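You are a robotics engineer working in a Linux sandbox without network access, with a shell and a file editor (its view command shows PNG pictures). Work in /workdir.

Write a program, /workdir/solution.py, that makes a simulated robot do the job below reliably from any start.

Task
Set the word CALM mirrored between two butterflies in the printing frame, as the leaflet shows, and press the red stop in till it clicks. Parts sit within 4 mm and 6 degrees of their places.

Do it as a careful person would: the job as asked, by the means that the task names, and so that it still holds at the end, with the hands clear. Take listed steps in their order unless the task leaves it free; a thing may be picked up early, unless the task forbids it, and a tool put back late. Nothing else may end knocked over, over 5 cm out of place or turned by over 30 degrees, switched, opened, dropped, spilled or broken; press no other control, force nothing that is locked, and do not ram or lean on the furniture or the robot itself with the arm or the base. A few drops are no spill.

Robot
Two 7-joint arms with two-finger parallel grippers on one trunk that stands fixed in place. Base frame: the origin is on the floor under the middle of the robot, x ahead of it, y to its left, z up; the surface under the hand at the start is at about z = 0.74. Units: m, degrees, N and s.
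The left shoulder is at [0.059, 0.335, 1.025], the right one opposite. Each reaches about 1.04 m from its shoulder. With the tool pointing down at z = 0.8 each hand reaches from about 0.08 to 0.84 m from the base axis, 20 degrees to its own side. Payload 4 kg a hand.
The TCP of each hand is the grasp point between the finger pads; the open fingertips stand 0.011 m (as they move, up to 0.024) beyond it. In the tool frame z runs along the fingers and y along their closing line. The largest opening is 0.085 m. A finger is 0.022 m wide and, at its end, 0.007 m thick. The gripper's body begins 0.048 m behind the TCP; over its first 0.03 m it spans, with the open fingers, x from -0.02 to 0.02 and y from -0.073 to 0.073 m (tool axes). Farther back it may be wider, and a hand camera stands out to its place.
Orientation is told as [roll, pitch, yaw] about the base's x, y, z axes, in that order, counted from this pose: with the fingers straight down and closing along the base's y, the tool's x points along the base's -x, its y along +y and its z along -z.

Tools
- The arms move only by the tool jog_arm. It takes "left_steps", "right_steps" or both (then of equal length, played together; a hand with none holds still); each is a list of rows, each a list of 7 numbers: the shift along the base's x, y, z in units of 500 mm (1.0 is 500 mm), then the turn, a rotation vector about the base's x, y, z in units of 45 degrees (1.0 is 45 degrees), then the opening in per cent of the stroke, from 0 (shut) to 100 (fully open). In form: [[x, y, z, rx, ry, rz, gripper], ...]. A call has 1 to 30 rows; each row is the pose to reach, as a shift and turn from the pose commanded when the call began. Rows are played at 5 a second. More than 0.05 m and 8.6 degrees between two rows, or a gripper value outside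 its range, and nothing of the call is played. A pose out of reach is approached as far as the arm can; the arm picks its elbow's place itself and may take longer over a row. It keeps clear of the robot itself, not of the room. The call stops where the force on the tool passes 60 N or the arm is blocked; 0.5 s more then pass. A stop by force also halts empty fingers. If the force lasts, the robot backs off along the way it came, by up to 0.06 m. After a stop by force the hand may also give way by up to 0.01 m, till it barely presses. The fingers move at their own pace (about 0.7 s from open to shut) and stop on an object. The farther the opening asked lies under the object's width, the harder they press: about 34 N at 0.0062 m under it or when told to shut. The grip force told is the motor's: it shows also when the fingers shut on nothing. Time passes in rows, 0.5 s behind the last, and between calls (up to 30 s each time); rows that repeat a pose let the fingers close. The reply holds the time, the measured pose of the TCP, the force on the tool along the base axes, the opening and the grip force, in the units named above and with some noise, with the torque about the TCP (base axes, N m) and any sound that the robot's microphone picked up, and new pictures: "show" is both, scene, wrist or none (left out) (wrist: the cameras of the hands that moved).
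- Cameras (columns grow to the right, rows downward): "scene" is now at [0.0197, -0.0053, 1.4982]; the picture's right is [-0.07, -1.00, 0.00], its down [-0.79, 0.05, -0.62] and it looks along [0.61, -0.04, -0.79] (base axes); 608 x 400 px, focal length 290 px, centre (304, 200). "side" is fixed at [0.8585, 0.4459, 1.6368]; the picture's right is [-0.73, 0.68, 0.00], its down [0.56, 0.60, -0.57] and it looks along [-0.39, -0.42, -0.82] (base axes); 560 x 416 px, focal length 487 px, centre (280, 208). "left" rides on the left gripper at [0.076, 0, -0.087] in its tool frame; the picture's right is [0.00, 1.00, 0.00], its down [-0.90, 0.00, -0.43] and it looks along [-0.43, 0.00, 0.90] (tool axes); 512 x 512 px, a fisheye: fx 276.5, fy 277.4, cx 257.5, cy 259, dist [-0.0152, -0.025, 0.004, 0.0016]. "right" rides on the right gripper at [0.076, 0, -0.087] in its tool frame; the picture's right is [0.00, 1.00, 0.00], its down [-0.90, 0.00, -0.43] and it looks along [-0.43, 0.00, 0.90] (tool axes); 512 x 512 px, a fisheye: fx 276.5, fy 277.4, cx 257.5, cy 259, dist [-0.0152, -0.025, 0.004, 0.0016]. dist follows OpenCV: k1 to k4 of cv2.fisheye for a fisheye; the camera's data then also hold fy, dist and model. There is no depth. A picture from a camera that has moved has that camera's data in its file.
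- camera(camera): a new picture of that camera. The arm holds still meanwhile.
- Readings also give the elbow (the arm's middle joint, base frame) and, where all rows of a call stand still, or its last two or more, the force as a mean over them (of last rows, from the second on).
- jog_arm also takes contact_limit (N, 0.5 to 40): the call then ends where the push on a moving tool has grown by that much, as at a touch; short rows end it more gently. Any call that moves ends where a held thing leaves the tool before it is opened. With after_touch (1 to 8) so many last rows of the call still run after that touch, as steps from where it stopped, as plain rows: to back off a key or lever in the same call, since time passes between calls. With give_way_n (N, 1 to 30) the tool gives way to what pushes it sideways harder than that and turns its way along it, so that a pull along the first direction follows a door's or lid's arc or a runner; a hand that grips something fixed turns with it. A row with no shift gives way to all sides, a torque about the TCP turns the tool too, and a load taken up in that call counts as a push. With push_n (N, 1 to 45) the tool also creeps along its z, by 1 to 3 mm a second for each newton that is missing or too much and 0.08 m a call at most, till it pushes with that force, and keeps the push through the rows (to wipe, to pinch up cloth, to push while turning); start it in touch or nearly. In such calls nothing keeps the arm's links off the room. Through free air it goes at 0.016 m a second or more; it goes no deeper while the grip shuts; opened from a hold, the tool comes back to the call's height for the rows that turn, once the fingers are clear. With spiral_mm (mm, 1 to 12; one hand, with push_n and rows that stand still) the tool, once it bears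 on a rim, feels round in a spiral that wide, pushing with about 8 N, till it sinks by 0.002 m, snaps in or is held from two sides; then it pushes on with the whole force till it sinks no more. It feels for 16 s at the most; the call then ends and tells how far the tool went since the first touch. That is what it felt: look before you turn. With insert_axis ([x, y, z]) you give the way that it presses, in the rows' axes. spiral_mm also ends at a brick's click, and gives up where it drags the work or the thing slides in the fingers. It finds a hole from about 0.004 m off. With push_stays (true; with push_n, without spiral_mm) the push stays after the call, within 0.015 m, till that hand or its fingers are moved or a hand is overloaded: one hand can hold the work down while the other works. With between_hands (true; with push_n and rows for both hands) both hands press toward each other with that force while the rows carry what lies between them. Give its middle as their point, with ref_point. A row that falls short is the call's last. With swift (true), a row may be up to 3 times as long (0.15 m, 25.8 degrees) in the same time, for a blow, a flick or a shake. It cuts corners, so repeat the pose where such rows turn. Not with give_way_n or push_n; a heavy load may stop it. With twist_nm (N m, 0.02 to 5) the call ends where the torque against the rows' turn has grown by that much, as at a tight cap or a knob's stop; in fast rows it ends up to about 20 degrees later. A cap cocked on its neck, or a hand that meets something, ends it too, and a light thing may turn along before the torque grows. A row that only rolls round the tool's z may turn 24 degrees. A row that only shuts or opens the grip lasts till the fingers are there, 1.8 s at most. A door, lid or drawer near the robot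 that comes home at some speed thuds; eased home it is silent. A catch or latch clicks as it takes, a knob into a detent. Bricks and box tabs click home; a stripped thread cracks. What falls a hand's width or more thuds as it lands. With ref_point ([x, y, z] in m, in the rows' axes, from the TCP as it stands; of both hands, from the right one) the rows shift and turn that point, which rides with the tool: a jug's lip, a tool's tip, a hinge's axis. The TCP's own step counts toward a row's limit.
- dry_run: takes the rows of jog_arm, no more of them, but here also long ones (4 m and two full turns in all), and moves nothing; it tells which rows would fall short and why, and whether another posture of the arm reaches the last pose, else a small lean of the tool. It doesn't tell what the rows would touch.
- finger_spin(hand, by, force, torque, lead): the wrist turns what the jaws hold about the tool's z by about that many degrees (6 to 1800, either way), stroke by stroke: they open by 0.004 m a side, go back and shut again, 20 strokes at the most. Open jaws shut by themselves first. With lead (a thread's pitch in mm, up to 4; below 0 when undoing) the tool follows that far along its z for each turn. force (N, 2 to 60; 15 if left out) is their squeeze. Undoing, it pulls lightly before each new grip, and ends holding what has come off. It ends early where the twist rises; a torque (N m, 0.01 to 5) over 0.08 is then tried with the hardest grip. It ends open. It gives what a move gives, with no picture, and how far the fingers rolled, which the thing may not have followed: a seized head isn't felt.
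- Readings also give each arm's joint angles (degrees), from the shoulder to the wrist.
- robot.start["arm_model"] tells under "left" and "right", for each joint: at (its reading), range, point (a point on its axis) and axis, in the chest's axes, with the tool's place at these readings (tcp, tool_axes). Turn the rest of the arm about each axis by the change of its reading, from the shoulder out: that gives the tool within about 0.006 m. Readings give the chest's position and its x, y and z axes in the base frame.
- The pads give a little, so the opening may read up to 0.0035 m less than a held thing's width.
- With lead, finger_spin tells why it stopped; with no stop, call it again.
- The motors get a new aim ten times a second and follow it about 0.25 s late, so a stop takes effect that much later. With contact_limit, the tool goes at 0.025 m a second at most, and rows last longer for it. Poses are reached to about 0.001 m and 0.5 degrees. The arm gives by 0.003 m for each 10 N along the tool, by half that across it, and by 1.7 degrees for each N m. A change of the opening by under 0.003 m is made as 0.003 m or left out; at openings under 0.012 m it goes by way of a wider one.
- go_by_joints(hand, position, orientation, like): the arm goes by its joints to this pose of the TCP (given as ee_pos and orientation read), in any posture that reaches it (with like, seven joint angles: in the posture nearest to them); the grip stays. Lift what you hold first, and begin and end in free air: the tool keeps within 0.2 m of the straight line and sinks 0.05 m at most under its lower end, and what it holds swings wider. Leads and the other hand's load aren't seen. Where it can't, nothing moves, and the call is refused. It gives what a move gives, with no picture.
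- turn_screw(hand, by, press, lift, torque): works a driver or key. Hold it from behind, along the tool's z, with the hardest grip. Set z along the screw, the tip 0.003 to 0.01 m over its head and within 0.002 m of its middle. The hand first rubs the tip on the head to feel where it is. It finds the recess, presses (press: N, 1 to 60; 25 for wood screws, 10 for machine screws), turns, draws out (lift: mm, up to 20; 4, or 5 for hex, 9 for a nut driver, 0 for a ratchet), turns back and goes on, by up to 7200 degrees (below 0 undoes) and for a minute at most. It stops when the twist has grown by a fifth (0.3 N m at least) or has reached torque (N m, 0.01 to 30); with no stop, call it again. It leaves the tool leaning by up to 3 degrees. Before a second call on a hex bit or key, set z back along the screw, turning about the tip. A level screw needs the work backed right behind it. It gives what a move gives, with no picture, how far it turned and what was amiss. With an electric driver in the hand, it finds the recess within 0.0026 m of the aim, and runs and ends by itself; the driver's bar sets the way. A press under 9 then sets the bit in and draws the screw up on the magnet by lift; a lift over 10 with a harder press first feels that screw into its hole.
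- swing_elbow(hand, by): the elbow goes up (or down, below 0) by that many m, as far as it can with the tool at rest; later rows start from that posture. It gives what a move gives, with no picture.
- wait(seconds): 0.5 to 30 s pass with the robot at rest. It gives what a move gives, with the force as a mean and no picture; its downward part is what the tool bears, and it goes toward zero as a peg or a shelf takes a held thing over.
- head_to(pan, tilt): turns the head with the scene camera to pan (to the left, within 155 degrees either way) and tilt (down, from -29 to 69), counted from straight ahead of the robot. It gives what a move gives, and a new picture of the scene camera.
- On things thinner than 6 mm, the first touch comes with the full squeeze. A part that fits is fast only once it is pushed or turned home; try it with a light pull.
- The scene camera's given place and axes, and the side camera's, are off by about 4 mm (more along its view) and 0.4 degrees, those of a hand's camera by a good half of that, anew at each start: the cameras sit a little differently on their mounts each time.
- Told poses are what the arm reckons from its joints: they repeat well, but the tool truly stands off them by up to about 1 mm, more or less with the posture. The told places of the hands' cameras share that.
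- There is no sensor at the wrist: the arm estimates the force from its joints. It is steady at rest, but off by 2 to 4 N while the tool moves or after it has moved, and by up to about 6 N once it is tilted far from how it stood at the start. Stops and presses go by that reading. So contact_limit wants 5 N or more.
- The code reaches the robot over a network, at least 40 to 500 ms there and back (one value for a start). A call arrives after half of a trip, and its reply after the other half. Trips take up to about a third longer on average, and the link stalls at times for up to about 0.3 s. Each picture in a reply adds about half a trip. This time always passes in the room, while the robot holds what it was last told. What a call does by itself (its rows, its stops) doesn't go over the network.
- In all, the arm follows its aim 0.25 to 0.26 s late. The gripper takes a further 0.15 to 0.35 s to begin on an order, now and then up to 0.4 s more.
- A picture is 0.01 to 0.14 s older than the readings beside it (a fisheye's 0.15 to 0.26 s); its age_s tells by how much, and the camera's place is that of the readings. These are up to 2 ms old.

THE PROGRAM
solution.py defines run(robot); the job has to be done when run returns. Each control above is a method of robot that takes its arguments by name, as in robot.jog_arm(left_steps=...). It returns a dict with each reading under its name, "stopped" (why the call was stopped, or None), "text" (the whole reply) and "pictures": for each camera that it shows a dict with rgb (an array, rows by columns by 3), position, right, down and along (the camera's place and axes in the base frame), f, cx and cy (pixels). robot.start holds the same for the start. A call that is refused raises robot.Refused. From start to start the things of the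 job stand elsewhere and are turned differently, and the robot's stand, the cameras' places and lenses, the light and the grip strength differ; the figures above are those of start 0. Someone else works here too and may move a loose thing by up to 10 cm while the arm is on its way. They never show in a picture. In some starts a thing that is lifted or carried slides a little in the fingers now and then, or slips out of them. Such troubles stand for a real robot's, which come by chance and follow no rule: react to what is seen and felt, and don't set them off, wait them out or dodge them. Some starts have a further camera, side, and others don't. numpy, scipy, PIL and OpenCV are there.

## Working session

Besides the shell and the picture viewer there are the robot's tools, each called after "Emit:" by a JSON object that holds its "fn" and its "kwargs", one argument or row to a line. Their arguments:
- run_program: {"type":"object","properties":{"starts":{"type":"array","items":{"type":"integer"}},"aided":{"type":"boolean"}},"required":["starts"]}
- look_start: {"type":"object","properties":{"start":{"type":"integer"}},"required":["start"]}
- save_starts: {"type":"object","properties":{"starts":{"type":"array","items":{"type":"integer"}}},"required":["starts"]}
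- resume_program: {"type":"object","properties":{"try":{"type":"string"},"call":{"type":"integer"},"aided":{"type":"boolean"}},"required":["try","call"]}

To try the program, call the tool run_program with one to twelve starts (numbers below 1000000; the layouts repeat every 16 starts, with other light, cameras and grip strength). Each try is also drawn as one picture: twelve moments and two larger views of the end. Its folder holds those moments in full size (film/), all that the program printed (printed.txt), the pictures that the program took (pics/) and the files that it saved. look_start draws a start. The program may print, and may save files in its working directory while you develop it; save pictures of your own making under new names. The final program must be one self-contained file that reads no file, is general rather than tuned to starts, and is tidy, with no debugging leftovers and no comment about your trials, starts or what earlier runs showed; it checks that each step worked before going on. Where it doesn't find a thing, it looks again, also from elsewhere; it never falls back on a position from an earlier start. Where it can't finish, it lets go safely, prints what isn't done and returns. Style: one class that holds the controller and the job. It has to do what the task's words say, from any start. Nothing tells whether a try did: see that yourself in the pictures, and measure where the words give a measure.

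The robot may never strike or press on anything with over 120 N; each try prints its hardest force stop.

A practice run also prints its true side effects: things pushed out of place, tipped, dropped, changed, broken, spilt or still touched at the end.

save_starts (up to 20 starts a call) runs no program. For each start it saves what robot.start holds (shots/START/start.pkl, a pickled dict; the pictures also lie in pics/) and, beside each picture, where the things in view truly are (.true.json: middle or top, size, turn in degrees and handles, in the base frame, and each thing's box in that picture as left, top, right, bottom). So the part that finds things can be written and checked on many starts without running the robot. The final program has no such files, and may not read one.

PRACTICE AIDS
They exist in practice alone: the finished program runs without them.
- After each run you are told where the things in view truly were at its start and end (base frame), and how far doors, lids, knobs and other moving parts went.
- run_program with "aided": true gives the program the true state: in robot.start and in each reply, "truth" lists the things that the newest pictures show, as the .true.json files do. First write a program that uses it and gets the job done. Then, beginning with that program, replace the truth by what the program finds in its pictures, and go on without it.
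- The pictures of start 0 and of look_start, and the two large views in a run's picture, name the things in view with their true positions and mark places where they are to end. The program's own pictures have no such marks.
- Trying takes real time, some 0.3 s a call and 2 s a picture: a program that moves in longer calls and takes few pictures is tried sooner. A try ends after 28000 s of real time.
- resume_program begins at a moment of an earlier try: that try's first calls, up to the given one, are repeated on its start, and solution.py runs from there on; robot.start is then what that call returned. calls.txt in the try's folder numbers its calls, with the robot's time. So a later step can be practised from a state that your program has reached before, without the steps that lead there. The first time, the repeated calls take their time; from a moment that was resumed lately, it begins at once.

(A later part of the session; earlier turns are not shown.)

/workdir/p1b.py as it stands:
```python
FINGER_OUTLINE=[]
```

```bash
cd /workdir && ls && wc -l p*.py && cat p1_head.py && cat build.sh lg.sh
```

```text
__pycache__
base.py
build.sh
camlib.py
dump.py
dv.py
fitframe.py
lg.sh
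mont.py
mounts.pkl
p1_head.py
p1b.py
p2_old.py
p2_vision.py
p3_job.py
p4_dev.py
pics
runs
shots
solution.py
start0
t1.py
t10.py
t11.py
t12.py
t13.py
t14.py
t15.py
t16.py
t2.py
t3.py
t4.py
t5.py
t6.py
t7.py
t8.py
t9.py
v
vis0.py
x14.pkl
   89 p1_head.py
    1 p1b.py
  492 p2_old.py
  495 p2_vision.py
  596 p3_job.py
   39 p4_dev.py
 1712 total
"""Sets CALM, mirrored, between two butterflies in the printing frame and presses the red stop in.

Every thing is found by fitting its known shape to the edges in the hand cameras' pictures.
A part that lies on its side, or that no hand can take straight to its place, is first set
down upright on a bare spot of the table.  Units: metres and degrees, unless marked as mm.
"""
import itertools
from functools import lru_cache
from types import SimpleNamespace as Record

import cv2
import numpy as np
from scipy import ndimage, sparse

MM = 0.001
X, Y, Z = np.eye(3)

# The robot.
SIDE = {"left": 1, "right": -1}
SHOULDER = {hand: np.array([0.06, side * 0.33, 1.025]) for hand, side in SIDE.items()}
UPPER_ARM, FOREARM, WRIST_TO_TCP = 0.421, 0.314, 0.31
TOOL_DOWN = np.diag([-1.0, 1.0, -1.0])
CAMERA_AT = np.array([0.076, 0.0, -0.087])
CAMERA_AXES = np.array([[0.0, -0.9026, -0.4305], [1.0, 0.0, 0.0], [0.0, -0.4305, 0.9026]])
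STROKE = 0.085
FINGER_WIDTH = 0.022
# Outline of one open fingertip as its hand's camera sees it (mm, tool axes): from, to, outward.
FINGER_OUTLINE = [((9.1, 44.0, 10.7), (9.1, 48.0, 10.7), (1, 0, 0)), ((6.0, 42.7, 10.7), (-7.0, 42.7, 10.7), (0, -1, 0)),
                  ((-11.0, 43.0, 7.0), (-11.0, 43.0, -16.0), (0, -1, 0)), ((11.0, 49.5, 7.5), (11.0, 49.6, 2.5), (0, 1, 0))]

# The parts: x runs along the line, y up the letter, z out of the face; the origin is the body's middle.
WIDTH = {"butterfly": 0.034, "M": 0.031, "L": 0.020, "A": 0.027, "C": 0.024, "E": 0.022, "P": 0.026, "stop": 0.016}
DEPTH, TYPE_HEIGHT, RELIEF = 0.030, 0.023, 0.003
LINE = ("butterfly", "M", "L", "A", "C", "butterfly", "stop")

# The frame: the origin is the middle of its top, x runs toward the red mark, the label lies at -y.
FRAME_HALF = np.array([0.109, 0.040])
FRAME_HEIGHT = 0.020
SLOT_HALF = np.array([0.094, 0.0155])
SLOT_DEPTH = 0.009
LABEL = [(-45.2, -34.1), (45.2, -34.1), (45.2, -21.9), (-45.2, -21.9)]
MARK = [(78.7, -32.2), (93.3, -32.2), (86.0, -19.4)]

# The table, as high as it is told, and the boards on it.
TABLE, BOARD_HEIGHT = 0.74, 0.006

# The leaflet: the origin is the middle of its lower edge, y runs away from the reader.
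LEAFLET_HALF, LEAFLET_HEIGHT, LEAFLET_LEAN = 0.21, 0.265, 0.55


def arc(x, y, a, b, first, last, count):
    """Points on an ellipse."""
    return [(x + a * np.cos(t), y + b * np.sin(t)) for t in np.radians(np.linspace(first, last, count))]


def mirrored(half):
    """The closed outline of which one half is given."""
    return half + [(-x, y) for x, y in reversed(half) if x]


WING_EYE = [(10.9, 7.7), (9.3, 8.1), (7.6, 7.3), (6.5, 5.7), (6.5, 4.4), (8.0, 4.0), (9.7, 4.8), (10.9, 6.3)]
# The raised faces in mm: the outline, then its holes.
GLYPHS = {
    "butterfly": [mirrored([(0, -8.6), (1.6, -6.9), (3.8, -9.0), (6.2, -10.2), (7.9, -10.2), (9.2, -9.3), (9.9, -7.8),
                            (9.7, -6.0), (6.9, -1.2), (10.6, 1.1), (13.6, 4.5), (14.7, 7.0), (14.7, 9.0), (13.6, 10.7),
                            (11.3, 11.6), (8.9, 11.3), (2.0, 7.6), (0, 9.2)]),
                  WING_EYE, [(-x, y) for x, y in WING_EYE]],
    "M": [mirrored([(0, -7.4), (9.1, 4.2), (9.1, -11.9), (13.3, -11.9), (13.3, 11.9), (9.3, 11.9), (0, -0.2)])],
    "L": [[(7.8, 11.9), (3.7, 11.9), (3.7, -7.7), (-7.7, -7.7), (-7.7, -11.9), (7.8, -11.9)]],
    "A": [mirrored([(4.6, -6.6), (6.8, -11.9), (11.1, -11.9), (2.2, 11.9)]), [(0, 5.2), (3.0, -2.3), (-3.0, -2.3)]],
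    "C": [arc(-0.4, 0, 10.3, 11.9, -139, 139, 17) + arc(-0.4, 0, 6.1, 7.6, 142, -142, 13)],
    "E": [[(-8.8, 11.9), (-8.8, 7.7), (4.7, 7.7), (4.7, 2.1), (-6.8, 2.1), (-6.8, -2.1), (4.7, -2.1), (4.7, -7.7),
           (-8.8, -7.7), (-8.8, -11.9), (8.8, -11.9), (8.8, 11.9)]],
    "P": [arc(-0.8, 4.5, 9.9, 7.4, 90, 270, 11) + [(6.5, -2.9), (6.5, -11.9), (10.7, -11.9), (10.7, 11.9)],
          arc(-0.8, 4.5, 5.1, 3.2, 90, 270, 7) + [(6.4, 1.3), (6.4, 7.7)]],
}

# How the colour (r, g, b) changes across an edge, going outward; ANY takes every change.
ANY = (0.0, 0.0, 0.0)
INK_TO_WOOD = (1.0, 0.0, -0.6)
RED_TO_OTHER = (-1.0, 1.0, 0.0)
LABEL_TO_FRAME = (-0.5, -0.5, 0.0)
FRAME_TO_TABLE = (1.0, 0.0, -0.3)
DARK_TO_LIGHT = (0.4, 0.4, 0.2)

# Where a hand looks down from, at first and when a part is missing: x, distance from the frame's middle, twist.
SURVEYS = (((0.56, 0.08, 20), (0.70, 0.22, 20), (0.68, 0.40, 20), (0.52, 0.32, 60)),
           ((0.45, 0.42, 200), (0.45, 0.2, 200), (0.66, 0.1, 130), (0.66, 0.32, 130)),
           ((0.42, 0.05, 30), (0.42, 0.3, 30), (0.6, 0.55, 30), (0.76, 0.35, 30), (0.76, 0.12, 30)))
#!/bin/bash
cd /workdir
if [ "$1" = final ]; then cat p1_head.py p2_vision.py p3_job.py | grep -v '#dev$' > solution.py; else cat p1_head.py p2_vision.py p3_job.py p4_dev.py > solution.py; fi
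python3 -m py_compile solution.py && wc -l solution.py
#!/bin/bash
# lg.sh run [pattern-to-drop]
grep -v "${2:-   \. \|found\|snap\|dry\|^   \|frame}" runs/$1*/log.txt | cut -c1-${W:-170}
```

```bash
cd /workdir && cat p3_job.py
```

```text
# ---------------------------------------------------------------- the arm and the hand

def posture(hand, pose):
    """How an arm stands at a pose with its elbow up and a little out, and its strain (under 1 is within reach)."""
    line = pose[:3, 3] - WRIST_TO_TCP * pose[:3, 2] - SHOULDER[hand]
    reach, level = np.linalg.norm(line), unit(np.array([-line[1], line[0], 0]))
    along = min((UPPER_ARM ** 2 - FOREARM ** 2 + reach ** 2) / (2 * reach), UPPER_ARM)
    aside = 0.85 * np.cross(unit(line), level) + 0.53 * SIDE[hand] * level
    forearm = unit(line - unit(line) * along - aside * np.sqrt(UPPER_ARM ** 2 - along ** 2)) @ pose[:3, :3]
    bend, roll = np.degrees(np.arccos(forearm[2])), -SIDE[hand] * heading(forearm)
    return Record(roll=roll, strain=max(0, (reach - 0.65) / 0.065, (0.38 - reach) / 0.08, (bend - 90) / 20, (35 - bend) / 20, (abs(roll) - 130) / 35))


def swing_path(hand, start, roll, goal, shift=0.04, angle=8):
    """Poses from start, where the wrist has that roll, to goal; they turn the way round that the wrist's stops allow."""
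    ends = []
    for pose, wrist in ((start, roll), (goal, posture(hand, goal).roll)):
        lean = unit(np.cross(pose[:3, 2], Z)) * np.degrees(np.arccos(np.clip(-pose[2, 2], -1, 1)))
        near = heading(pose[:3, 3] - SHOULDER[hand]) + SIDE[hand] * (145 - wrist)
        twist = heading(turn(-lean) @ -pose[:3, 0])
        ends.append(np.r_[pose[:3, 3], lean[:2], near + (twist - near + 180) % 360 - 180])
    change = ends[1] - ends[0]
    count = int(max(np.linalg.norm(change[:3]) / shift, np.linalg.norm(change[3:]) / angle)) + 1
    return [rigid(turn((*at[3:5], 0)) @ turn(at[5] * Z) @ TOOL_DOWN, at[:3]) for at in np.linspace(*ends, count + 1)[1:]]


def straight_path(start, goal, shift, angle=4):
    way, rotation = goal[:3, 3] - start[:3, 3], turn_vector(goal[:3, :3] @ start[:3, :3].T)
    count = int(max(np.linalg.norm(way) / shift, np.linalg.norm(rotation) / angle)) + 1
    return [rigid(turn(rotation * k / count) @ start[:3, :3], start[:3, 3] + way * k / count) for k in range(1, count + 1)]


def shifted(pose, shift):
    return rigid(pose[:3, :3], pose[:3, 3] + shift)


def tilt(pose):
    return np.degrees(np.arccos(np.clip(pose[2, 2], -1, 1)))


def levelled(pose):
    """The pose laid flat on one of its faces, if it nearly is."""
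    up = max(np.vstack([pose[:3, :3].T, -pose[:3, :3].T]), key=lambda face: face[2])
    return rigid(turn(np.degrees(np.cross(up, Z))) @ pose[:3, :3], pose[:3, 3]) if up[2] > np.cos(np.radians(6)) else pose


@lru_cache(None)
def hand_points(gap):
    """Points on the outside of the fingers, the gripper's body, the wrist and the camera, in the tool's axes."""
    finger = np.vstack([grid(np.linspace(-0.5, 0.5, 7) * FINGER_WIDTH, (gap / 2, gap / 2 + thick * MM), [tip_length(gap) - back * MM])
                        for back, thick in ((0, 7), (4, 7), (8, 8), (14, 10), (20, 14), (30, 20), (45, 28))])
    body = grid((-0.02, 0.02), np.linspace(-0.073, 0.073, 11), (-0.048, -0.063, -0.078))
    wrist = [(x, y, z) for x, y in arc(0, 0, 0.047, 0.047, 0, 330, 12) for z in (-0.078, -0.1, -0.15, -0.22, -0.31)]
    camera = CAMERA_AT + grid((-0.025, 0, 0.022), (-0.03, -0.01, 0.01, 0.03), (0.012, -0.03))
    return np.vstack([finger, finger * (1, -1, 1), body, wrist, camera])


def grip_pose(kind, closing, approach, tip):
    """The tool's pose in a part's axes, with the middle between its fingertips at tip."""
    width = 2 * abs(closing @ half_size(kind))
    return rigid(np.array([np.cross(closing, approach), closing, approach]).T, tip - approach * tip_length(width))


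def same_poses(part):
    """The poses in which a part looks as it does: the stop is alike from all sides."""
    return [part.pose @ rigid(turn(180 * axis)) for axis in ([0 * Z] if part.kind in GLYPHS else (0 * Z, X, Y, Z))]


# ---------------------------------------------------------------- the job

class Typesetter:
    """Moves the robot and does the job.  A step that doesn't work raises RuntimeError."""

    def __init__(self, robot):
        self.robot, self.reading = robot, robot.start
        self.hand, self.held = "left", None
        self.aim = {hand: self.measured(hand) for hand in SIDE}
        self.opening = dict.fromkeys(SIDE, STROKE)
        self.mount, self.drift = {}, {hand: [] for hand in SIDE}
        self.table, self.frame, self.leaflet = TABLE, None, None
        self.overview, self.parts, self.line = [], [], []
        self.clicked = False

    # ------------------------------------------------------------ moving

    def measured(self, hand):
        roll, pitch, yaw = self.reading[hand + "_orientation"]
        return rigid(turn(yaw * Z) @ turn(pitch * Y) @ turn(roll * X) @ TOOL_DOWN, self.reading[hand + "_ee_pos"])

    @property
    def tool(self):
        return self.measured(self.hand)

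    @property
    def gap(self):
        return self.reading[self.hand + "_finger_gap"]

    def rows(self, hand, poses):
        start = self.aim[hand]
        rows = [np.r_[(pose[:3, 3] - start[:3, 3]) / 0.5, turn_vector(pose[:3, :3] @ start[:3, :3].T) / 45, 100 * self.opening[hand] / STROKE]
                for pose in poses]
        return {hand + "_steps": [row.tolist() for row in rows]}

    def play(self, poses, **limits):
        """Takes the hand through these poses and tells whether something stopped it."""
        for first in range(0, len(poses), 20):
            start, chunk = self.aim[self.hand], poses[first:first + 20]
            self.reading = self.robot.jog_arm(**self.rows(self.hand, chunk), **limits)
            self.clicked |= "click" in self.reading["text"].lower()
            reached = not self.reading["stopped"] and np.linalg.norm(self.tool[:3, 3] - chunk[-1][:3, 3]) < 0.008
            self.aim[self.hand] = chunk[-1] if reached else self.tool
            if self.held and self.gap < self.held.width - 0.005:
                self.held = None
                raise RuntimeError("the part slipped out of the fingers")
            if not reached:
                return True
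        return False

    def move(self, goal, step=0.015, **limits):
        """A short straight move; tells whether something stopped it."""
        return self.play(straight_path(self.aim[self.hand], goal, step), **limits)

    def nudge(self, way, step=0.015, **limits):
        return self.move(shifted(self.aim[self.hand], way), step, **limits)

    def route(self, hand, start, roll, goal, shift=0.04, angle=8):
        """A way from start to goal, over all that lies on the table and clear of the leaflet."""
        for back in (0, 0.06, 0.12, 0.2):
            stops = [shifted(pose, Z * max(0, self.table + 0.085 - carry(pose, hand_points(STROKE))[:, 2].min() - 0.012) - X * back) for pose in (start, goal)]
            over = swing_path(hand, stops[0], roll, stops[1], shift, angle)
            if self.leaflet is None or min(box_distance(carry(pose, hand_points(STROKE)), *self.leaflet).min() for pose in over) > 0.012:
                break
        return straight_path(start, stops[0], shift) + over + straight_path(stops[1], goal, shift)

    def travel(self, goal):
        """Goes to a pose in free air and comes to rest there."""
        if self.play(self.route(self.hand, self.aim[self.hand], self.reading[self.hand + "_joint angles"][6], goal) + [goal] * 2):
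            raise RuntimeError(f"the {self.hand} hand didn't get where it was sent")

    def can_reach(self, hand, goals):
        """Asks the robot whether a hand can go through these poses."""
        poses, start, roll = [], self.aim[hand], self.reading[hand + "_joint angles"][6]
        for goal in goals:
            poses += swing_path(hand, start, roll, goal, 0.5, 70)
            start, roll = goal, posture(hand, goal).roll
        reply = self.robot.dry_run(**self.rows(hand, poses))
        note("dry", hand, reply["text"])  #dev
        return "every row is in reach" in reply["text"]

    def set_fingers(self, opening):
        self.opening[self.hand] = opening
        self.play([self.aim[self.hand]] * 2)

    def park(self):
        self.opening[self.hand] = STROKE
        self.travel(rigid(TOOL_DOWN, (0.38, 0.36 * SIDE[self.hand], self.table + 0.26)))

    def use(self, hand):
        if hand != self.hand:
            self.park()
            self.hand = hand

    def clearance(self, pose, gap, ground, beside=None):
        """How far the hand at a pose stays from the ground and from all known things but one."""
        points = carry(pose, hand_points(gap))
        boxes = [(shifted(self.frame, -Z * FRAME_HEIGHT / 2), np.r_[FRAME_HALF, FRAME_HEIGHT / 2]), self.leaflet]
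        boxes += [(part.pose, half_size(part.kind) + Z * RELIEF / 2) for part in self.parts + self.set_parts()
                  if part is not beside and np.linalg.norm(part.pose[:3, 3] - pose[:3, 3]) < 0.2]
        return min(points[:, 2].min() - ground, *(box_distance(points, *box).min() for box in boxes))

    # ------------------------------------------------------------ looking

    def snap(self):
        """A view from the hand's camera, in the axes of the arm's readings."""
        view = make_view(self.robot.camera(camera=self.hand)["pictures"][self.hand], self.mount.get(self.hand, np.eye(4)), self.gap)
        self.drift[self.hand].append(self.tool[:3, 3] - view.tool[:3, 3])
        drift = np.median(self.drift[self.hand][-12:], 0)
        view.pose, view.tool = shifted(view.pose, drift), shifted(view.tool, drift)
        keep(view, self)  #dev
        return view

    def viewpoint(self, hand, point, twist, distance, beyond=0.0):
        """A pose that has the point that far ahead of the fingers, leaning outward if need be; None if there is none."""
        for lean in (0, 10, 20, 30):
            axes = turn(lean * unit(np.cross(point - SHOULDER[hand], Z))) @ turn(twist * Z) @ TOOL_DOWN
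            pose = rigid(axes, point - axes @ (-beyond, 0, distance))
            if posture(hand, pose).strain < 0.85 and self.clearance(pose, STROKE, self.table + 0.03) > 0.012:
                return pose
        return None

    def look_at(self, point, twists, count, distance=0.08, beyond=0.0):
        """Views of a point, with the hand turned to the first so many of these twists that it can reach."""
        views = []
        for twist in twists:
            pose = self.viewpoint(self.hand, point, twist, distance, beyond)
            if pose is not None and len(views) < count:
                self.opening[self.hand] = STROKE
                self.travel(pose)
                views.append(self.snap())
        return views

    def easy_twists(self, point, *offsets):
        """Twists counted from the one that has the camera nearly under the forearm."""
        return [heading(point - SHOULDER[self.hand]) + SIDE[self.hand] * offset for offset in offsets]

    def nearer_hand(self, point):
        return min(SIDE, key=lambda hand: np.linalg.norm(point - SHOULDER[hand]) - 0.08 * (hand == self.hand))

    def set_parts(self):
        return [Record(kind=part.kind, pose=self.frame @ part.pose) for part in self.line]

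    def find_scene(self):
        """Finds the frame and the leaflet roughly with the head's camera."""
        pan, nod = self.reading["head pan, tilt"]
        for more_pan, more_nod in ((0, 0), (0, -12), (20, 0), (-20, 0)):
            view = make_view(self.robot.head_to(pan=pan + more_pan, tilt=nod + more_nod)["pictures"]["scene"])
            frame, frame_score = scan_frame(view, self.table, np.arange(0.3, 0.95, 0.004), np.arange(-0.5, 0.5, 0.004))
            leaflet, leaflet_score = scan_leaflet(view, self.table, np.arange(0.55, 1.1, 0.005), np.arange(-0.5, 0.5, 0.005))
            note("scene", frame[:3, 3], heading(frame[:, 0]), frame_score, leaflet[:3, 3], heading(leaflet[:, 0]), leaflet_score)  #dev
            if frame_score > 0.7 and leaflet_score > 0.55:
                half = np.hypot(1, LEAFLET_LEAN) * LEAFLET_HEIGHT / 2
                leaflet = leaflet @ rigid(turn(-np.degrees(np.arctan(LEAFLET_LEAN)) * X)) @ rigid(origin=Z * half)
                self.frame, self.leaflet = frame, (leaflet, np.array([LEAFLET_HALF + 0.01, 0.006, half + 0.01]))
                return
        raise RuntimeError("the frame and the leaflet weren't found")

    def refit_frame(self, views, covers=()):
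        """Brings the frame's pose up to date, also if it was moved; tells whether the views show it."""
        start, steps = self.frame, np.arange(-0.14, 0.14, 0.003)
        for reaches in ((4, 3, 2, 1.5, 1.5), (12, 8, 5, 3, 2, 1.5, 1.5)):
            pose = fit_pose(views, "frame", rigid(turn(heading(start[:, 0]) * Z), start[:3, 3]), reaches, (8, 8, 0.5, 0.02, 0.02, 5), covers)
            score = support(views, "frame", pose, covers).all
            note("frame", pose[:3, 3] * 1000, heading(pose[:, 0]), score)  #dev
            if score > 0.62:
                self.frame = pose
                return True
            start = scan_frame(views[0], self.table, self.frame[0, 3] + steps, self.frame[1, 3] + steps)[0]
        return False

    def update_parts(self, views, centre, radius, least=0.2):
        """Brings the list of loose parts up to date as far as the views show them round a centre."""
        def shown(point):
            near = np.linalg.norm((point - centre)[:2]) < radius
            return [view for view in views if near and in_sight(view, project(view, point + 0.012 * grid((-1, 1), (-1, 1), [0]))).all()]

        def add(found):
            if found and found[0].score > 0.57 and all(np.linalg.norm(found[0].pose[:3, 3] - part.pose[:3, 3]) > 0.017 for part in self.parts):
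                found[0].pose = levelled(found[0].pose)
                self.parts.append(found[0])
            note("  found", [describe(fit) for fit in found[:2]])  #dev

        known = [part for part in self.parts if shown(part.pose[:3, 3])]
        self.parts = [part for part in self.parts if not shown(part.pose[:3, 3])]
        for part in known:
            seeing = shown(part.pose[:3, 3])
            fit = judge(seeing, part.kind, fit_pose(seeing, part.kind, part.pose))
            add([fit] if fit.read and fit.score > 0.7 else search_parts(seeing, part.pose[:3, 3], self.table + 0.003, WIDTH))
        steps = np.arange(-radius - 0.04, radius + 0.04, 0.002)
        covers = [(shifted(self.frame, -0.008 * Z), np.r_[FRAME_HALF + 0.004, 0.014]), (self.leaflet[0], self.leaflet[1] + 0.012)]
        for spot in find_spots(views, self.table, centre[0] + steps, centre[1] + steps, covers, least)[:20]:
            if shown(spot) and all(np.linalg.norm((spot - part.pose[:3, 3])[:2]) > 0.022 for part in self.parts):
                add(search_parts(shown(spot), spot, self.table + 0.003, WIDTH))

    def survey(self, hand, stations, least=0.2):
        """Looks over one side of the table from above; the first time, this also tells how the hand's camera sits."""
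        self.use(hand)
        views = []
        for ahead, aside, twist in stations:
            point = np.array([ahead, self.frame[1, 3] + SIDE[hand] * aside, self.table])
< truncated lines 272-348 >
... strain = max(posture(hand, pose @ grip).strain, posture(hand, seat @ grip).strain)
                clear = strain < 1 and box_distance(carry(seat @ grip, hand_points(DEPTH)), *self.leaflet).min() > 0.008
                opening = clear and self.opening_for(pose @ grip, DEPTH, part)
                if opening:
                    cost = 2 * strain ** 2 + (pitch / 20) ** 2 + opening[1] + 0.3 * (hand != self.hand)
                    plans.append(Record(hand=hand, pose=pose, grip=grip, width=DEPTH, opening=opening[0], goal=seat, to_frame=True, cost=cost))
        return sorted(plans, key=lambda plan: plan.cost)

    def bare_spots(self, part):
        """Spots on the near side of the table where a part can be set down, the best first."""
        spots, patch = [], np.arange(-0.03, 0.031, 0.002)
        for x, y in grid(np.arange(0.40, 0.57, 0.04), self.frame[1, 3] + np.arange(-0.15, 0.16, 0.05)):
            spot = np.array([x, y, self.table])
            room = min([box_distance(spot, self.frame, np.r_[FRAME_HALF, FRAME_HEIGHT])]
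                       + [np.linalg.norm(spot - other.pose[:3, 3]) - 0.02 for other in self.parts if other is not part])
            seen = [image for image, valid in (flatten(view, x + patch, y + patch, self.table) for view in self.overview) if valid.all()]
            if room > 0.05 and seen:
                uneven = np.median([np.std(cv2.blur(np.log((image[..., 0] + 8) / (image[..., 2] + 8)), (3, 3))) for image in seen])
                spots.append((30 * uneven - 10 * min(room, 0.1) + 2 * abs(y), spot))
        return [spot for _, spot in sorted(spots, key=lambda pair: pair[0])]

    def plans_to_stage(self, part):
        """The ways to set a part down on a bare spot, turned so that it can be taken to its place from there."""
        half, pads = half_size(part.kind), grid(np.linspace(-0.01, 0.01, 8), [0], np.linspace(-0.019, -0.001, 8))
        spots, next_cost, plans = self.bare_spots(part)[:2], {}, []
        for (index, spot), yaw in itertools.product(enumerate(spots), range(0, 360, 30)):
            later = self.plans_to_set(Record(kind=part.kind, pose=rigid(turn(yaw * Z), spot + Z * half[2])))
            next_cost[index, yaw] = later[0].cost + 0.3 * index if later else 9
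        for pose, axis, flip, pitch in itertools.product(same_poses(part), range(3), (1, -1), np.arange(0, 360, 7.5)):
            closing, width = flip * np.eye(3)[axis], 2 * half[axis]
            approach = turn(pitch * closing) @ np.eye(3)[axis - 1]
            was_up = max(np.vstack([np.eye(3), -np.eye(3)]), key=lambda face: face @ pose[2, :3])
            if abs(closing @ pose[2, :3]) > 0.5 or approach @ pose[2, :3] > -0.49:
                continue
            up = Z if was_up[2] > -0.5 else np.cross(closing, Z) * np.sign(np.cross(Z, closing) @ approach + 1e-6)
            if axis == 2 or approach @ up > -0.49:
                continue
            tip, across = 0.004 * approach, np.cross(closing, approach)
            low = (pose[:3, 3] + pose[:3, :3] @ tip)[2] - abs(across @ pose[2, :3]) * FINGER_WIDTH / 2 - abs(closing @ pose[2, :3]) * (width / 2 + 0.016)
            tip = tip + was_up * max(0, self.table + BOARD_HEIGHT + 0.003 - low)
            tip = tip + up * max(0, 0.003 + abs(across @ up) * FINGER_WIDTH / 2 - abs(up) @ half - tip @ up)
            grip = grip_pose(part.kind, closing, approach, tip)
            share = (np.abs(carry(rigid(grip[:3, :3], tip), pads)) < half).all(1).mean()
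            hands = [hand for hand in SIDE if posture(hand, pose @ grip).strain < 1]
            opening = share > 0.15 and hands and self.opening_for(pose @ grip, width, part)
            for hand, (index, yaw) in itertools.product(hands if opening else (), next_cost):
                axes = turn(yaw * Z) @ turn(90 * np.cross(up, Z))
                goal = rigid(axes, spots[index] + Z * (abs(up) @ half))
                strain = max(posture(hand, pose @ grip).strain, posture(hand, goal @ grip).strain)
                if strain < 1:
                    cost = 2 * strain ** 2 + 0.5 / share + opening[1] + 0.3 * (hand != self.hand) + (next_cost[index, yaw] if up[2] else 4)
                    plans.append(Record(hand=hand, pose=pose, grip=grip, width=width, opening=opening[0], goal=goal, to_frame=False, cost=cost))
        return (plan for plan in sorted(plans, key=lambda plan: plan.cost)
                if self.clearance(plan.goal @ plan.grip, plan.opening, self.table, part) > 2 * MM)

    def choose_plan(self, part, direct):
        for planner in (self.plans_to_set, self.plans_to_stage)[0 if direct and part.read else 1:]:
            for plan in itertools.islice(planner(part), 8):
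                self.use(plan.hand)
                if self.can_reach(plan.hand, [plan.pose @ plan.grip, plan.goal @ plan.grip]):
                    note("plan", plan.hand, plan.to_frame, plan.cost, plan.opening, "grip", plan.grip[:3, 1], plan.grip[:3, 2], plan.grip[:3, 3] * 1000, plan.goal[:3, 3])  #dev
                    return plan
        raise RuntimeError(f"no hand can take the {part.kind}")

    # ------------------------------------------------------------ handling

    def pick(self, part, plan):
        """Takes a part after a last look at it from two places, and lifts it."""
        before = plan.pose @ plan.grip @ rigid(origin=-0.045 * Z)
        beside = max((before @ rigid(origin=(0, side * 0.05, -0.015)) for side in (1, -1)),
                     key=lambda pose: min(self.clearance(pose, plan.opening, self.table) / 0.015, 1) - posture(self.hand, pose).strain / 3)
        self.opening[self.hand], views = plan.opening, []
        for pose in (beside, before) if self.clearance(beside, plan.opening, self.table) > 0.008 else (before,):
            self.travel(pose)
            views.append(self.snap())
        pose = fit_pose(views, part.kind, plan.pose, leeway=(5, 5, 5, 5, 5, 5))
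        pose = fit_pose(views, part.kind, levelled(pose), (2, 1.5), (5, 5, 5, 0.1, 0.1, 0.1))
        last = judge(views[-1:], part.kind, pose)
        note("last look", describe(last), (pose[:3, 3] - plan.pose[:3, 3]) * 1000)  #dev
        if last.score < 0.5 or np.linalg.norm(pose[:3, 3] - plan.pose[:3, 3]) > 0.006:
            raise RuntimeError(f"the {part.kind} isn't where it was")
        goal = pose @ plan.grip
        if (self.move(goal @ rigid(origin=-0.012 * Z), 0.005, contact_limit=7)
                or self.nudge(goal[:3, 3] - self.tool[:3, 3], 0.003, contact_limit=7)):
            raise RuntimeError(f"the fingers met something on their way round the {part.kind}")
        self.set_fingers(0.0)
        if not -0.0045 < self.gap - plan.width < 0.002:
            raise RuntimeError(f"the fingers didn't close on the {part.kind}")
        self.parts = [other for other in self.parts if other is not part]
        between = carry(inverse(self.tool), pose[:3, 3]) * (1, 0, 1)
        note("gripped", (between - inverse(plan.grip)[:3, 3]) * 1000, self.gap * 1000)  #dev
        self.held = Record(kind=part.kind, pose=rigid(plan.grip[:3, :3].T, between), width=plan.width)
        self.nudge(0.04 * Z, 0.008)

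    def refit_held(self, view):
        """Finds how the part sits in the fingers now, and tells whether it was seen there."""
        kind, closing = self.held.kind, np.abs(self.held.pose[1, :3])

        def fit(slide, pitch, shift, swing):
            start = view.tool @ rigid(turn(pitch * Y) @ self.held.pose[:3, :3], self.held.pose[:3, 3] + np.multiply(slide, MM))
            leeway = np.r_[np.maximum(0.5 * closing, shift * (1 - closing)), np.maximum(swing * closing, 0.3)]
            return judge([view], kind, fit_pose([view], kind, start, (8, 5, 3, 2, 1.5, 1.5), leeway))

        still = fit((0, 0, 0), 0, 0.3, 0.3)
        slid = max((fit(slide, pitch, 5, 10) for slide in ((0, 0, 0), (0, 0, 5), (5, 0, 0), (-5, 0, 0)) for pitch in (0, -12, 12)),
                   key=lambda fit: fit.score)
        best = slid if slid.score > still.score + 0.04 else still
        for f in (still, slid): moved = inverse(view.tool) @ f.pose; note("held", f.score, (moved[:3, 3] - self.held.pose[:3, 3]) * 1000, turn_vector(moved[:3, :3] @ self.held.pose[:3, :3].T))  #dev
        if best.score > 0.5:
            self.held.pose = inverse(view.tool) @ best.pose
        return best.score > 0.5

    def let_go(self):
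        """Opens the fingers a little and draws them off the part."""
        width, self.held = self.held.width, None
        self.set_fingers(width + 0.012)
        self.nudge(0.015 * Z - 0.02 * self.tool[:3, 2], 0.008)

    def put_down(self, goal):
        """Sets the held part down on the table, by touch."""
        self.travel(shifted(goal, 0.04 * Z) @ inverse(self.held.pose))
        self.refit_held(self.snap())
        tool = goal @ inverse(self.held.pose)
        self.move(shifted(tool, 0.012 * Z), 0.005, contact_limit=7)
        touched = self.move(shifted(tool, -0.005 * Z), 0.001, contact_limit=5)
        note("put down", touched, (self.tool[:3, 3] - tool[:3, 3]) * 1000)  #dev
        self.parts.append(Record(kind=self.held.kind, pose=self.tool @ self.held.pose, score=0, read=True))
        self.let_go()

    def insert(self):
        """Lowers the held part into the slot, slides it up to its neighbour and lets go."""
        kind, seat = self.held.kind, self.seat()
        hover = shifted(self.frame @ seat, 0.05 * Z) @ inverse(self.held.pose)
        overlook = shifted(hover, (self.frame[:3, 3] - hover[:3, 3] - 0.04 * hover[:3, 0]) * (1, 1, 0) + 0.02 * Z)
        views = []
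        if posture(self.hand, overlook).strain < 1 and self.clearance(overlook, DEPTH, self.table) > 0.012:
            self.travel(overlook)
            views.append(self.snap())
            self.refit_frame(views)
        self.travel(shifted(self.frame @ seat, 0.03 * Z) @ inverse(self.held.pose))
        views.append(self.snap())
        if not self.refit_held(views[-1]):
            raise RuntimeError(f"the {kind} wasn't seen in the fingers")
        if not self.refit_frame(views):
            raise RuntimeError("the frame wasn't seen")

        seat = self.frame @ seat
        gap = 0.001 if kind == "stop" else 0.003

        def off_seat():
            return carry(inverse(seat), (self.tool @ self.held.pose)[:3, 3])

        def go(way, step, **limits):
            return self.nudge(seat[:3, :3] @ way, step, **limits)

        lowest = max(0, self.frame[2, 3] - carry(seat @ inverse(self.held.pose), hand_points(DEPTH))[:, 2].min())
        self.move(seat @ rigid(origin=(gap, 0, 0.026)) @ inverse(self.held.pose), 0.004)
        go(np.array([gap, 0, SLOT_DEPTH + 0.004]) - off_seat(), 0.003, contact_limit=7)
        for aside in (0, 0, 0.001, -0.001):
            note("above", off_seat() * 1000, "lowest", lowest * 1000)  #dev
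            go((np.array([gap, aside, 0]) - off_seat()) * (0.8, 0.8, 0) - 0.002 * Z, 0.001, contact_limit=7)
            note("entry", off_seat() * 1000)  #dev
            stopped = go((lowest + 0.0015 - off_seat()[2]) * Z, 0.001, contact_limit=8)
            note("lowered", stopped, off_seat() * 1000)  #dev
            if off_seat()[2] < SLOT_DEPTH - 0.0035:
                break
            go((SLOT_DEPTH + 0.005 - off_seat()[2]) * Z, 0.002)
        else:
            raise RuntimeError(f"the {kind} didn't go into the slot")
        if kind != "stop":
            go(-(off_seat()[0] + 0.002) * X, 0.001)
            note("slid", off_seat() * 1000)  #dev
            go(0.001 * X, 0.001)
        stopped = go(-0.004 * Z, 0.001, contact_limit=5)
        note("seated", stopped, off_seat() * 1000)  #dev
        self.let_go()

    def check_set(self):
        kind, seat = LINE[len(self.line)], self.seat()
        self.opening[self.hand] = STROKE
        self.travel(shifted(self.aim[self.hand], 0.02 * Z))
        view = self.snap()
        self.refit_frame([view])
        fit = judge([view], kind, fit_pose([view], kind, self.frame @ seat))
        at = inverse(self.frame @ seat) @ fit.pose
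        note("check", describe(fit), at[:3, 3] * 1000, turn_vector(at[:3, :3]))  #dev
        self.line.append(Record(kind=kind, pose=seat))

    def press_stop(self):
        """Presses on the stop's top with the shut fingertips, harder and harder, till it clicks."""
        top = carry(self.frame, np.array([SLOT_HALF[0] - 0.007, 0, TYPE_HEIGHT - SLOT_DEPTH]))
        tips = grid((-FINGER_WIDTH / 2, FINGER_WIDTH / 2), (-0.007, 0.007), [tip_length(0)])
        options = []
        for hand, twist, lean in itertools.product(SIDE, range(0, 360, 90), (0, 10, 20, 30)):
            axes = turn(lean * unit(np.cross(top - SHOULDER[hand], Z))) @ self.frame[:3, :3] @ turn(twist * Z) @ TOOL_DOWN
            corners = tips @ axes.T
            pose = rigid(axes, top - corners[corners[:, 2] < corners[:, 2].min() + 0.001].mean(0))
            strain = posture(hand, pose).strain
            if strain < 1 and box_distance(carry(pose, hand_points(0)), *self.leaflet).min() > 0.01:
                options.append((2 * strain ** 2 + (lean / 15) ** 2 + 0.3 * (hand != self.hand), hand, pose))
        _, hand, pose = min(options, key=lambda option: option[0])
        self.use(hand)
        self.opening[hand] = 0.0
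        self.travel(shifted(pose, 0.025 * Z))
        self.nudge(pose[:3, 3] - self.tool[:3, 3] + 0.01 * Z, 0.004, contact_limit=7)
        self.nudge(pose[:3, 3] - self.tool[:3, 3] - 0.005 * Z, 0.001, contact_limit=5)
        for force in (8, 12, 16, 20, 25, 30, 35, 40, 45):
            self.play([self.aim[hand]] * 8, push_n=force)
            note("press", force, (self.tool[:3, 3] - pose[:3, 3]) * 1000, self.clicked)  #dev
            if self.clicked:
                break
        self.nudge(0.04 * Z, 0.005)

    def set_next(self):
        kind = LINE[len(self.line)]
        for attempt in range(4):
            try:
                note("=====", kind, attempt, self.reading["time"])  #dev
                part = self.locate(kind, (self.frame @ self.seat())[:3, 3])
                plan = self.choose_plan(part, True)
                self.pick(part, plan)
                if plan.to_frame:
                    self.insert()
                    return self.check_set()
                self.put_down(plan.goal)
            except RuntimeError as trouble:
                print(f"{kind}: {trouble}")
                note("TROUBLE", trouble)  #dev
                if self.held:
                    raise
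                self.nudge(0.03 * Z)
        raise RuntimeError(f"the {kind} couldn't be set")

    def run(self):
        self.park()
        self.use("right")
        self.park()
        self.find_scene()
        for hand in ("right", "left"):
            self.survey(hand, SURVEYS[0])
        note("parts", *["\n   " + describe(part) for part in self.parts])  #dev
        while len(self.line) < len(LINE):
            self.set_next()
        self.press_stop()
        self.park()


def run(robot):
    Typesetter(robot).run()
```

```bash
cd /workdir && sed -n 266,352p p3_job.py && cat p4_dev.py && cat dv.py
```

```text
    def survey(self, hand, stations, least=0.2):
        """Looks over one side of the table from above; the first time, this also tells how the hand's camera sits."""
        self.use(hand)
        views = []
        for ahead, aside, twist in stations:
            point = np.array([ahead, self.frame[1, 3] + SIDE[hand] * aside, self.table])
            point[1] = np.clip(point[1], -0.55, 0.42)
            views += self.look_at(point, self.easy_twists(point, twist, twist + 30, twist + 60), 1, 0.19)
        if hand not in self.mount:
            mount, score = fit_mount(views)
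            note("mount", hand, mount[:3, 3] * 1000, score)  #dev
            if score < 0.4:
                raise RuntimeError(f"the {hand} camera doesn't show the fingers")
            self.mount[hand] = mount
            for view in views:
                view.pose = view.pose @ mount
        self.refit_frame(views)
        self.update_parts(views, np.array([0.6, self.frame[1, 3] + SIDE[hand] * 0.27, 0]), 0.36, least)
        self.overview = self.overview[-6:] + views

    def nearest_part(self, point, radius):
        near = [part for part in self.parts if np.linalg.norm((part.pose[:3, 3] - point)[:2]) < radius]
        return min(near, key=lambda part: np.linalg.norm(part.pose[:3, 3] - point), default=None)

    def inspect(self, point):
        """Looks closely at what lies at a point, from all round if its glyph isn't seen at once."""
        self.use(self.nearer_hand(point))
        views = self.look_at(point, self.easy_twists(point, 20, 110, 200, 65, 155, 245), 2)
        self.update_parts(views, point, 0.1)
        for twist in self.easy_twists(point, 170, 230, 280, 110, 60, 10):
            part = self.nearest_part(point, 0.025)
            if part is None or part.read:
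                break
            more = self.look_at(part.pose[:3, 3], [twist], 1, 0.055, 0.035)
            views = views[-3:] + more
            if more:
                self.update_parts(views, part.pose[:3, 3], 0.02)
        return self.nearest_part(point, 0.025)

    def locate(self, kind, place):
        """A loose part of that kind, freshly seen from close by."""
        for stations in SURVEYS[1:] + (None,):
            tried = []
            for _ in range(5):
                likely = [part for part in self.parts if (part.kind == kind or not part.read)
                          and all(np.linalg.norm(part.pose[:3, 3] - point) > 0.015 for point in tried)]
                if not likely:
                    break
                tried.append(min(likely, key=lambda part: np.linalg.norm(part.pose[:3, 3] - place) + (part.kind != kind) + (not part.read)).pose[:3, 3])
                part = self.inspect(tried[-1])
                if part and part.kind == kind:
                    return part
            for hand in sorted(SIDE, key=lambda hand: hand != self.hand) if stations else ():
                if not any(part.kind == kind and part.read for part in self.parts):
                    self.survey(hand, stations, 0.14)
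        raise RuntimeError(f"the {kind} wasn't found")

    # ------------------------------------------------------------ planning

    def seat(self):
        """Where the next part belongs, in the frame's axes."""
        half = half_size(LINE[len(self.line)])
        return rigid(origin=(sum(WIDTH[part.kind] for part in self.line) + half[0] - SLOT_HALF[0], 0, half[2] - SLOT_DEPTH))

    def opening_for(self, tool, width, part):
        """The opening with which the fingers get round a part, and what its narrowness costs; None if they don't."""
        for cost, extra in enumerate((0.018, 0.012, 0.008, 0.005)):
            if min(self.clearance(tool, gap, self.table + BOARD_HEIGHT, part) for gap in (width + extra, width)) > (2 - 0.3 * cost) * MM:
                return width + extra, 0.3 * cost
        return None

    def plans_to_set(self, part):
        """The ways to take a part by its top, between front and back, straight to its place."""
        half, seat, plans = half_size(part.kind), self.frame @ self.seat(), []
        for pose, flip, pitch in itertools.product(same_poses(part), (1, -1), (0, -10, 10, -20, 20, -30, 30)):
            lean = np.radians(pitch)
            depth = 2 * half[2] - SLOT_DEPTH - max(0.0025, FINGER_WIDTH / 2 * abs(np.sin(lean)))
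            beside = FINGER_WIDTH / 2 / np.cos(lean) + depth * max(np.tan(-lean), 0) + 0.002 - half[0]
            grip = grip_pose(part.kind, flip * Y, turn(pitch * Y) @ -Z, np.array([max(beside, 0), 0, half[2] - depth]))
            if tilt(pose) > 40 or (pose @ grip)[2, 2] > -0.7:
                continue
            for hand in SIDE:
                strain = max(posture(hand, pose @ grip).strain, posture(hand, seat @ grip).strain)
                clear = strain < 1 and box_distance(carry(seat @ grip, hand_points(DEPTH)), *self.leaflet).min() > 0.008
                opening = clear and self.opening_for(pose @ grip, DEPTH, part)
                if opening:
                    cost = 2 * strain ** 2 + (pitch / 20) ** 2 + opening[1] + 0.3 * (hand != self.hand)


import pickle, time as _time, traceback
np.set_printoptions(precision=2, suppress=True, linewidth=220)
_LOG, _VIEWS, _NOW = [], [], [0.0, 0]
def note(*a):
    _LOG.append(f"[{_NOW[1]} {_NOW[0]:.0f}s] " + " ".join(f"{x:.3f}" if isinstance(x, float) else str(x) for x in a))
def describe(f):
    R = f.pose[:3, :3]
    return f"{f.kind} {f.score:.2f}{'*' if f.read else ''} {f.pose[:3, 3] * 1000} yaw {heading(R[:, 0]):.1f} tilt {tilt(f.pose):.0f}"
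def keep(view, job):
    _VIEWS.append(dict(view=view, call=_NOW[1], hand=job.hand, frame=job.frame, held=job.held and dict(vars(job.held)), line=len(job.line)))
    note("snap", len(_VIEWS) - 1)
class _Spy:
    def __init__(self, robot):
        self._r = robot; self.start = robot.start; self.Refused = robot.Refused
    def __getattr__(self, name):
        f = getattr(self._r, name)
        def call(**kw):
            r = f(**kw); _NOW[1] += 1; _NOW[0] = r.get("time", _NOW[0])
            if name == "jog_arm":
                h = "left" if "left_steps" in kw else "right"
                extra = [l for l in r["text"].split("\n") if not l.startswith(("left", "right", "time", "chest", "head"))]
                note("   .", h[0], len(kw[h + "_steps"]), {k: v for k, v in kw.items() if "steps" not in k} or "", np.array(r[h + "_ee_pos"]) * 1000, np.array(r[h + "_orientation"]),
                     "F", np.array(r[h + "_ft_force"]), "gap %.1f" % (r[h + "_finger_gap"] * 1000), "q", np.round(r[h + "_joint angles"]).astype(int)[3:], r["stopped"] or "", " | ".join(extra)[:400])
            return r
        return call
_run = run
def run(robot):
    t0 = _time.process_time()
    try:
        _run(_Spy(robot))
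    except Exception:
        note(traceback.format_exc()); print(traceback.format_exc()[-600:])
    print("time", _NOW, "cpu", round(_time.process_time() - t0))
    open("log.txt", "w").write("\n".join(_LOG))
    for d in _VIEWS:
        v = dict(vars(d["view"])); v.pop("open", None); v["image"] = v["image"].astype(np.uint8); d["view"] = v
    pickle.dump(_VIEWS, open("views.pkl", "wb"))
import pickle,json,glob,time
exec(open('p1_head.py').read()); 
if 'FINGER_OUTLINE' not in globals(): exec(open('p1b.py').read())
exec(compile(open('p2_vision.py').read(),'p2_vision.py','exec'))
np.set_printoptions(precision=2,suppress=True,linewidth=200)
def truth(s):
    th={}
    for f in glob.glob(f'shots/{s%16}/pics/*.true.json'):
        for t in json.load(open(f))['things']: th[(t['name'],tuple(t['centre']))]=t
    return list(th.values())
def kind_of(n): return 'butterfly' if n[0]=='b' else 'stop' if n[0]=='e' else n[7].upper() if n.startswith('letter') else n
def save(f,rgb): cv2.imwrite(f,np.clip(rgb[:,:,::-1],0,255).astype(np.uint8))
def load(run,mounts=None):
    V=[]
    for d in pickle.load(open(f'runs/{run}/views.pkl','rb')):
        h=d['hand']; v=make_view(d,mounts[h] if mounts else np.eye(4),d['last'][h+'_finger_gap']); v.hand=h; v.tag=d['tag']; v.d=d; V.append(v)
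    return V
def draw(v,kind,pose,half=45,sc=3,covers=()):
    c=project(v,pose[:3,3]).round().astype(int); o=c-half
    im=cv2.warpAffine(v.image,np.array([[sc,0,-o[0]*sc],[0,sc,-o[1]*sc]],float),(2*half*sc,2*half*sc),flags=cv2.INTER_CUBIC).clip(0,255).astype(np.uint8)
    e=visible_edges(v,kind,pose,covers)
    for u,col in zip(project(v,e[0]),e[3]): cv2.circle(im,tuple(((u-o)*sc).round().astype(int)),1,(0,255,0) if col.any() else (0,255,255),-1)
    return im
def loadcal(run):
    D=pickle.load(open(f'runs/{run}/views.pkl','rb'))
    ms={h:fit_mount([make_view(d) for d in D if d['hand']==h and d['last'][h+'_finger_gap']>0.084][:4])[0] for h in {d['hand'] for d in D}}
    return load(run,ms)
def desc(f): 
    R=f.pose[:3,:3]; return f"{f.kind} {f.score:.2f}{'*' if f.read else ''} {f.pose[:3,3]*1000} yaw {heading(R[:,0]):.1f} tilt {np.degrees(np.arccos(np.clip(R[2,2],-1,1))):.0f}"
def views_of(run):
    D=pickle.load(open(glob.glob(f'runs/{run}*/views.pkl')[0],'rb'))
    out=[]
    for d in D:
        v=Record(**d['view']); v.image=v.image.astype(np.float32); v.hand=d['hand']; v.call=d['call']; v.frame=d['frame']; v.held=d['held']; v.line=d['line']; out.append(v)
    return out
```

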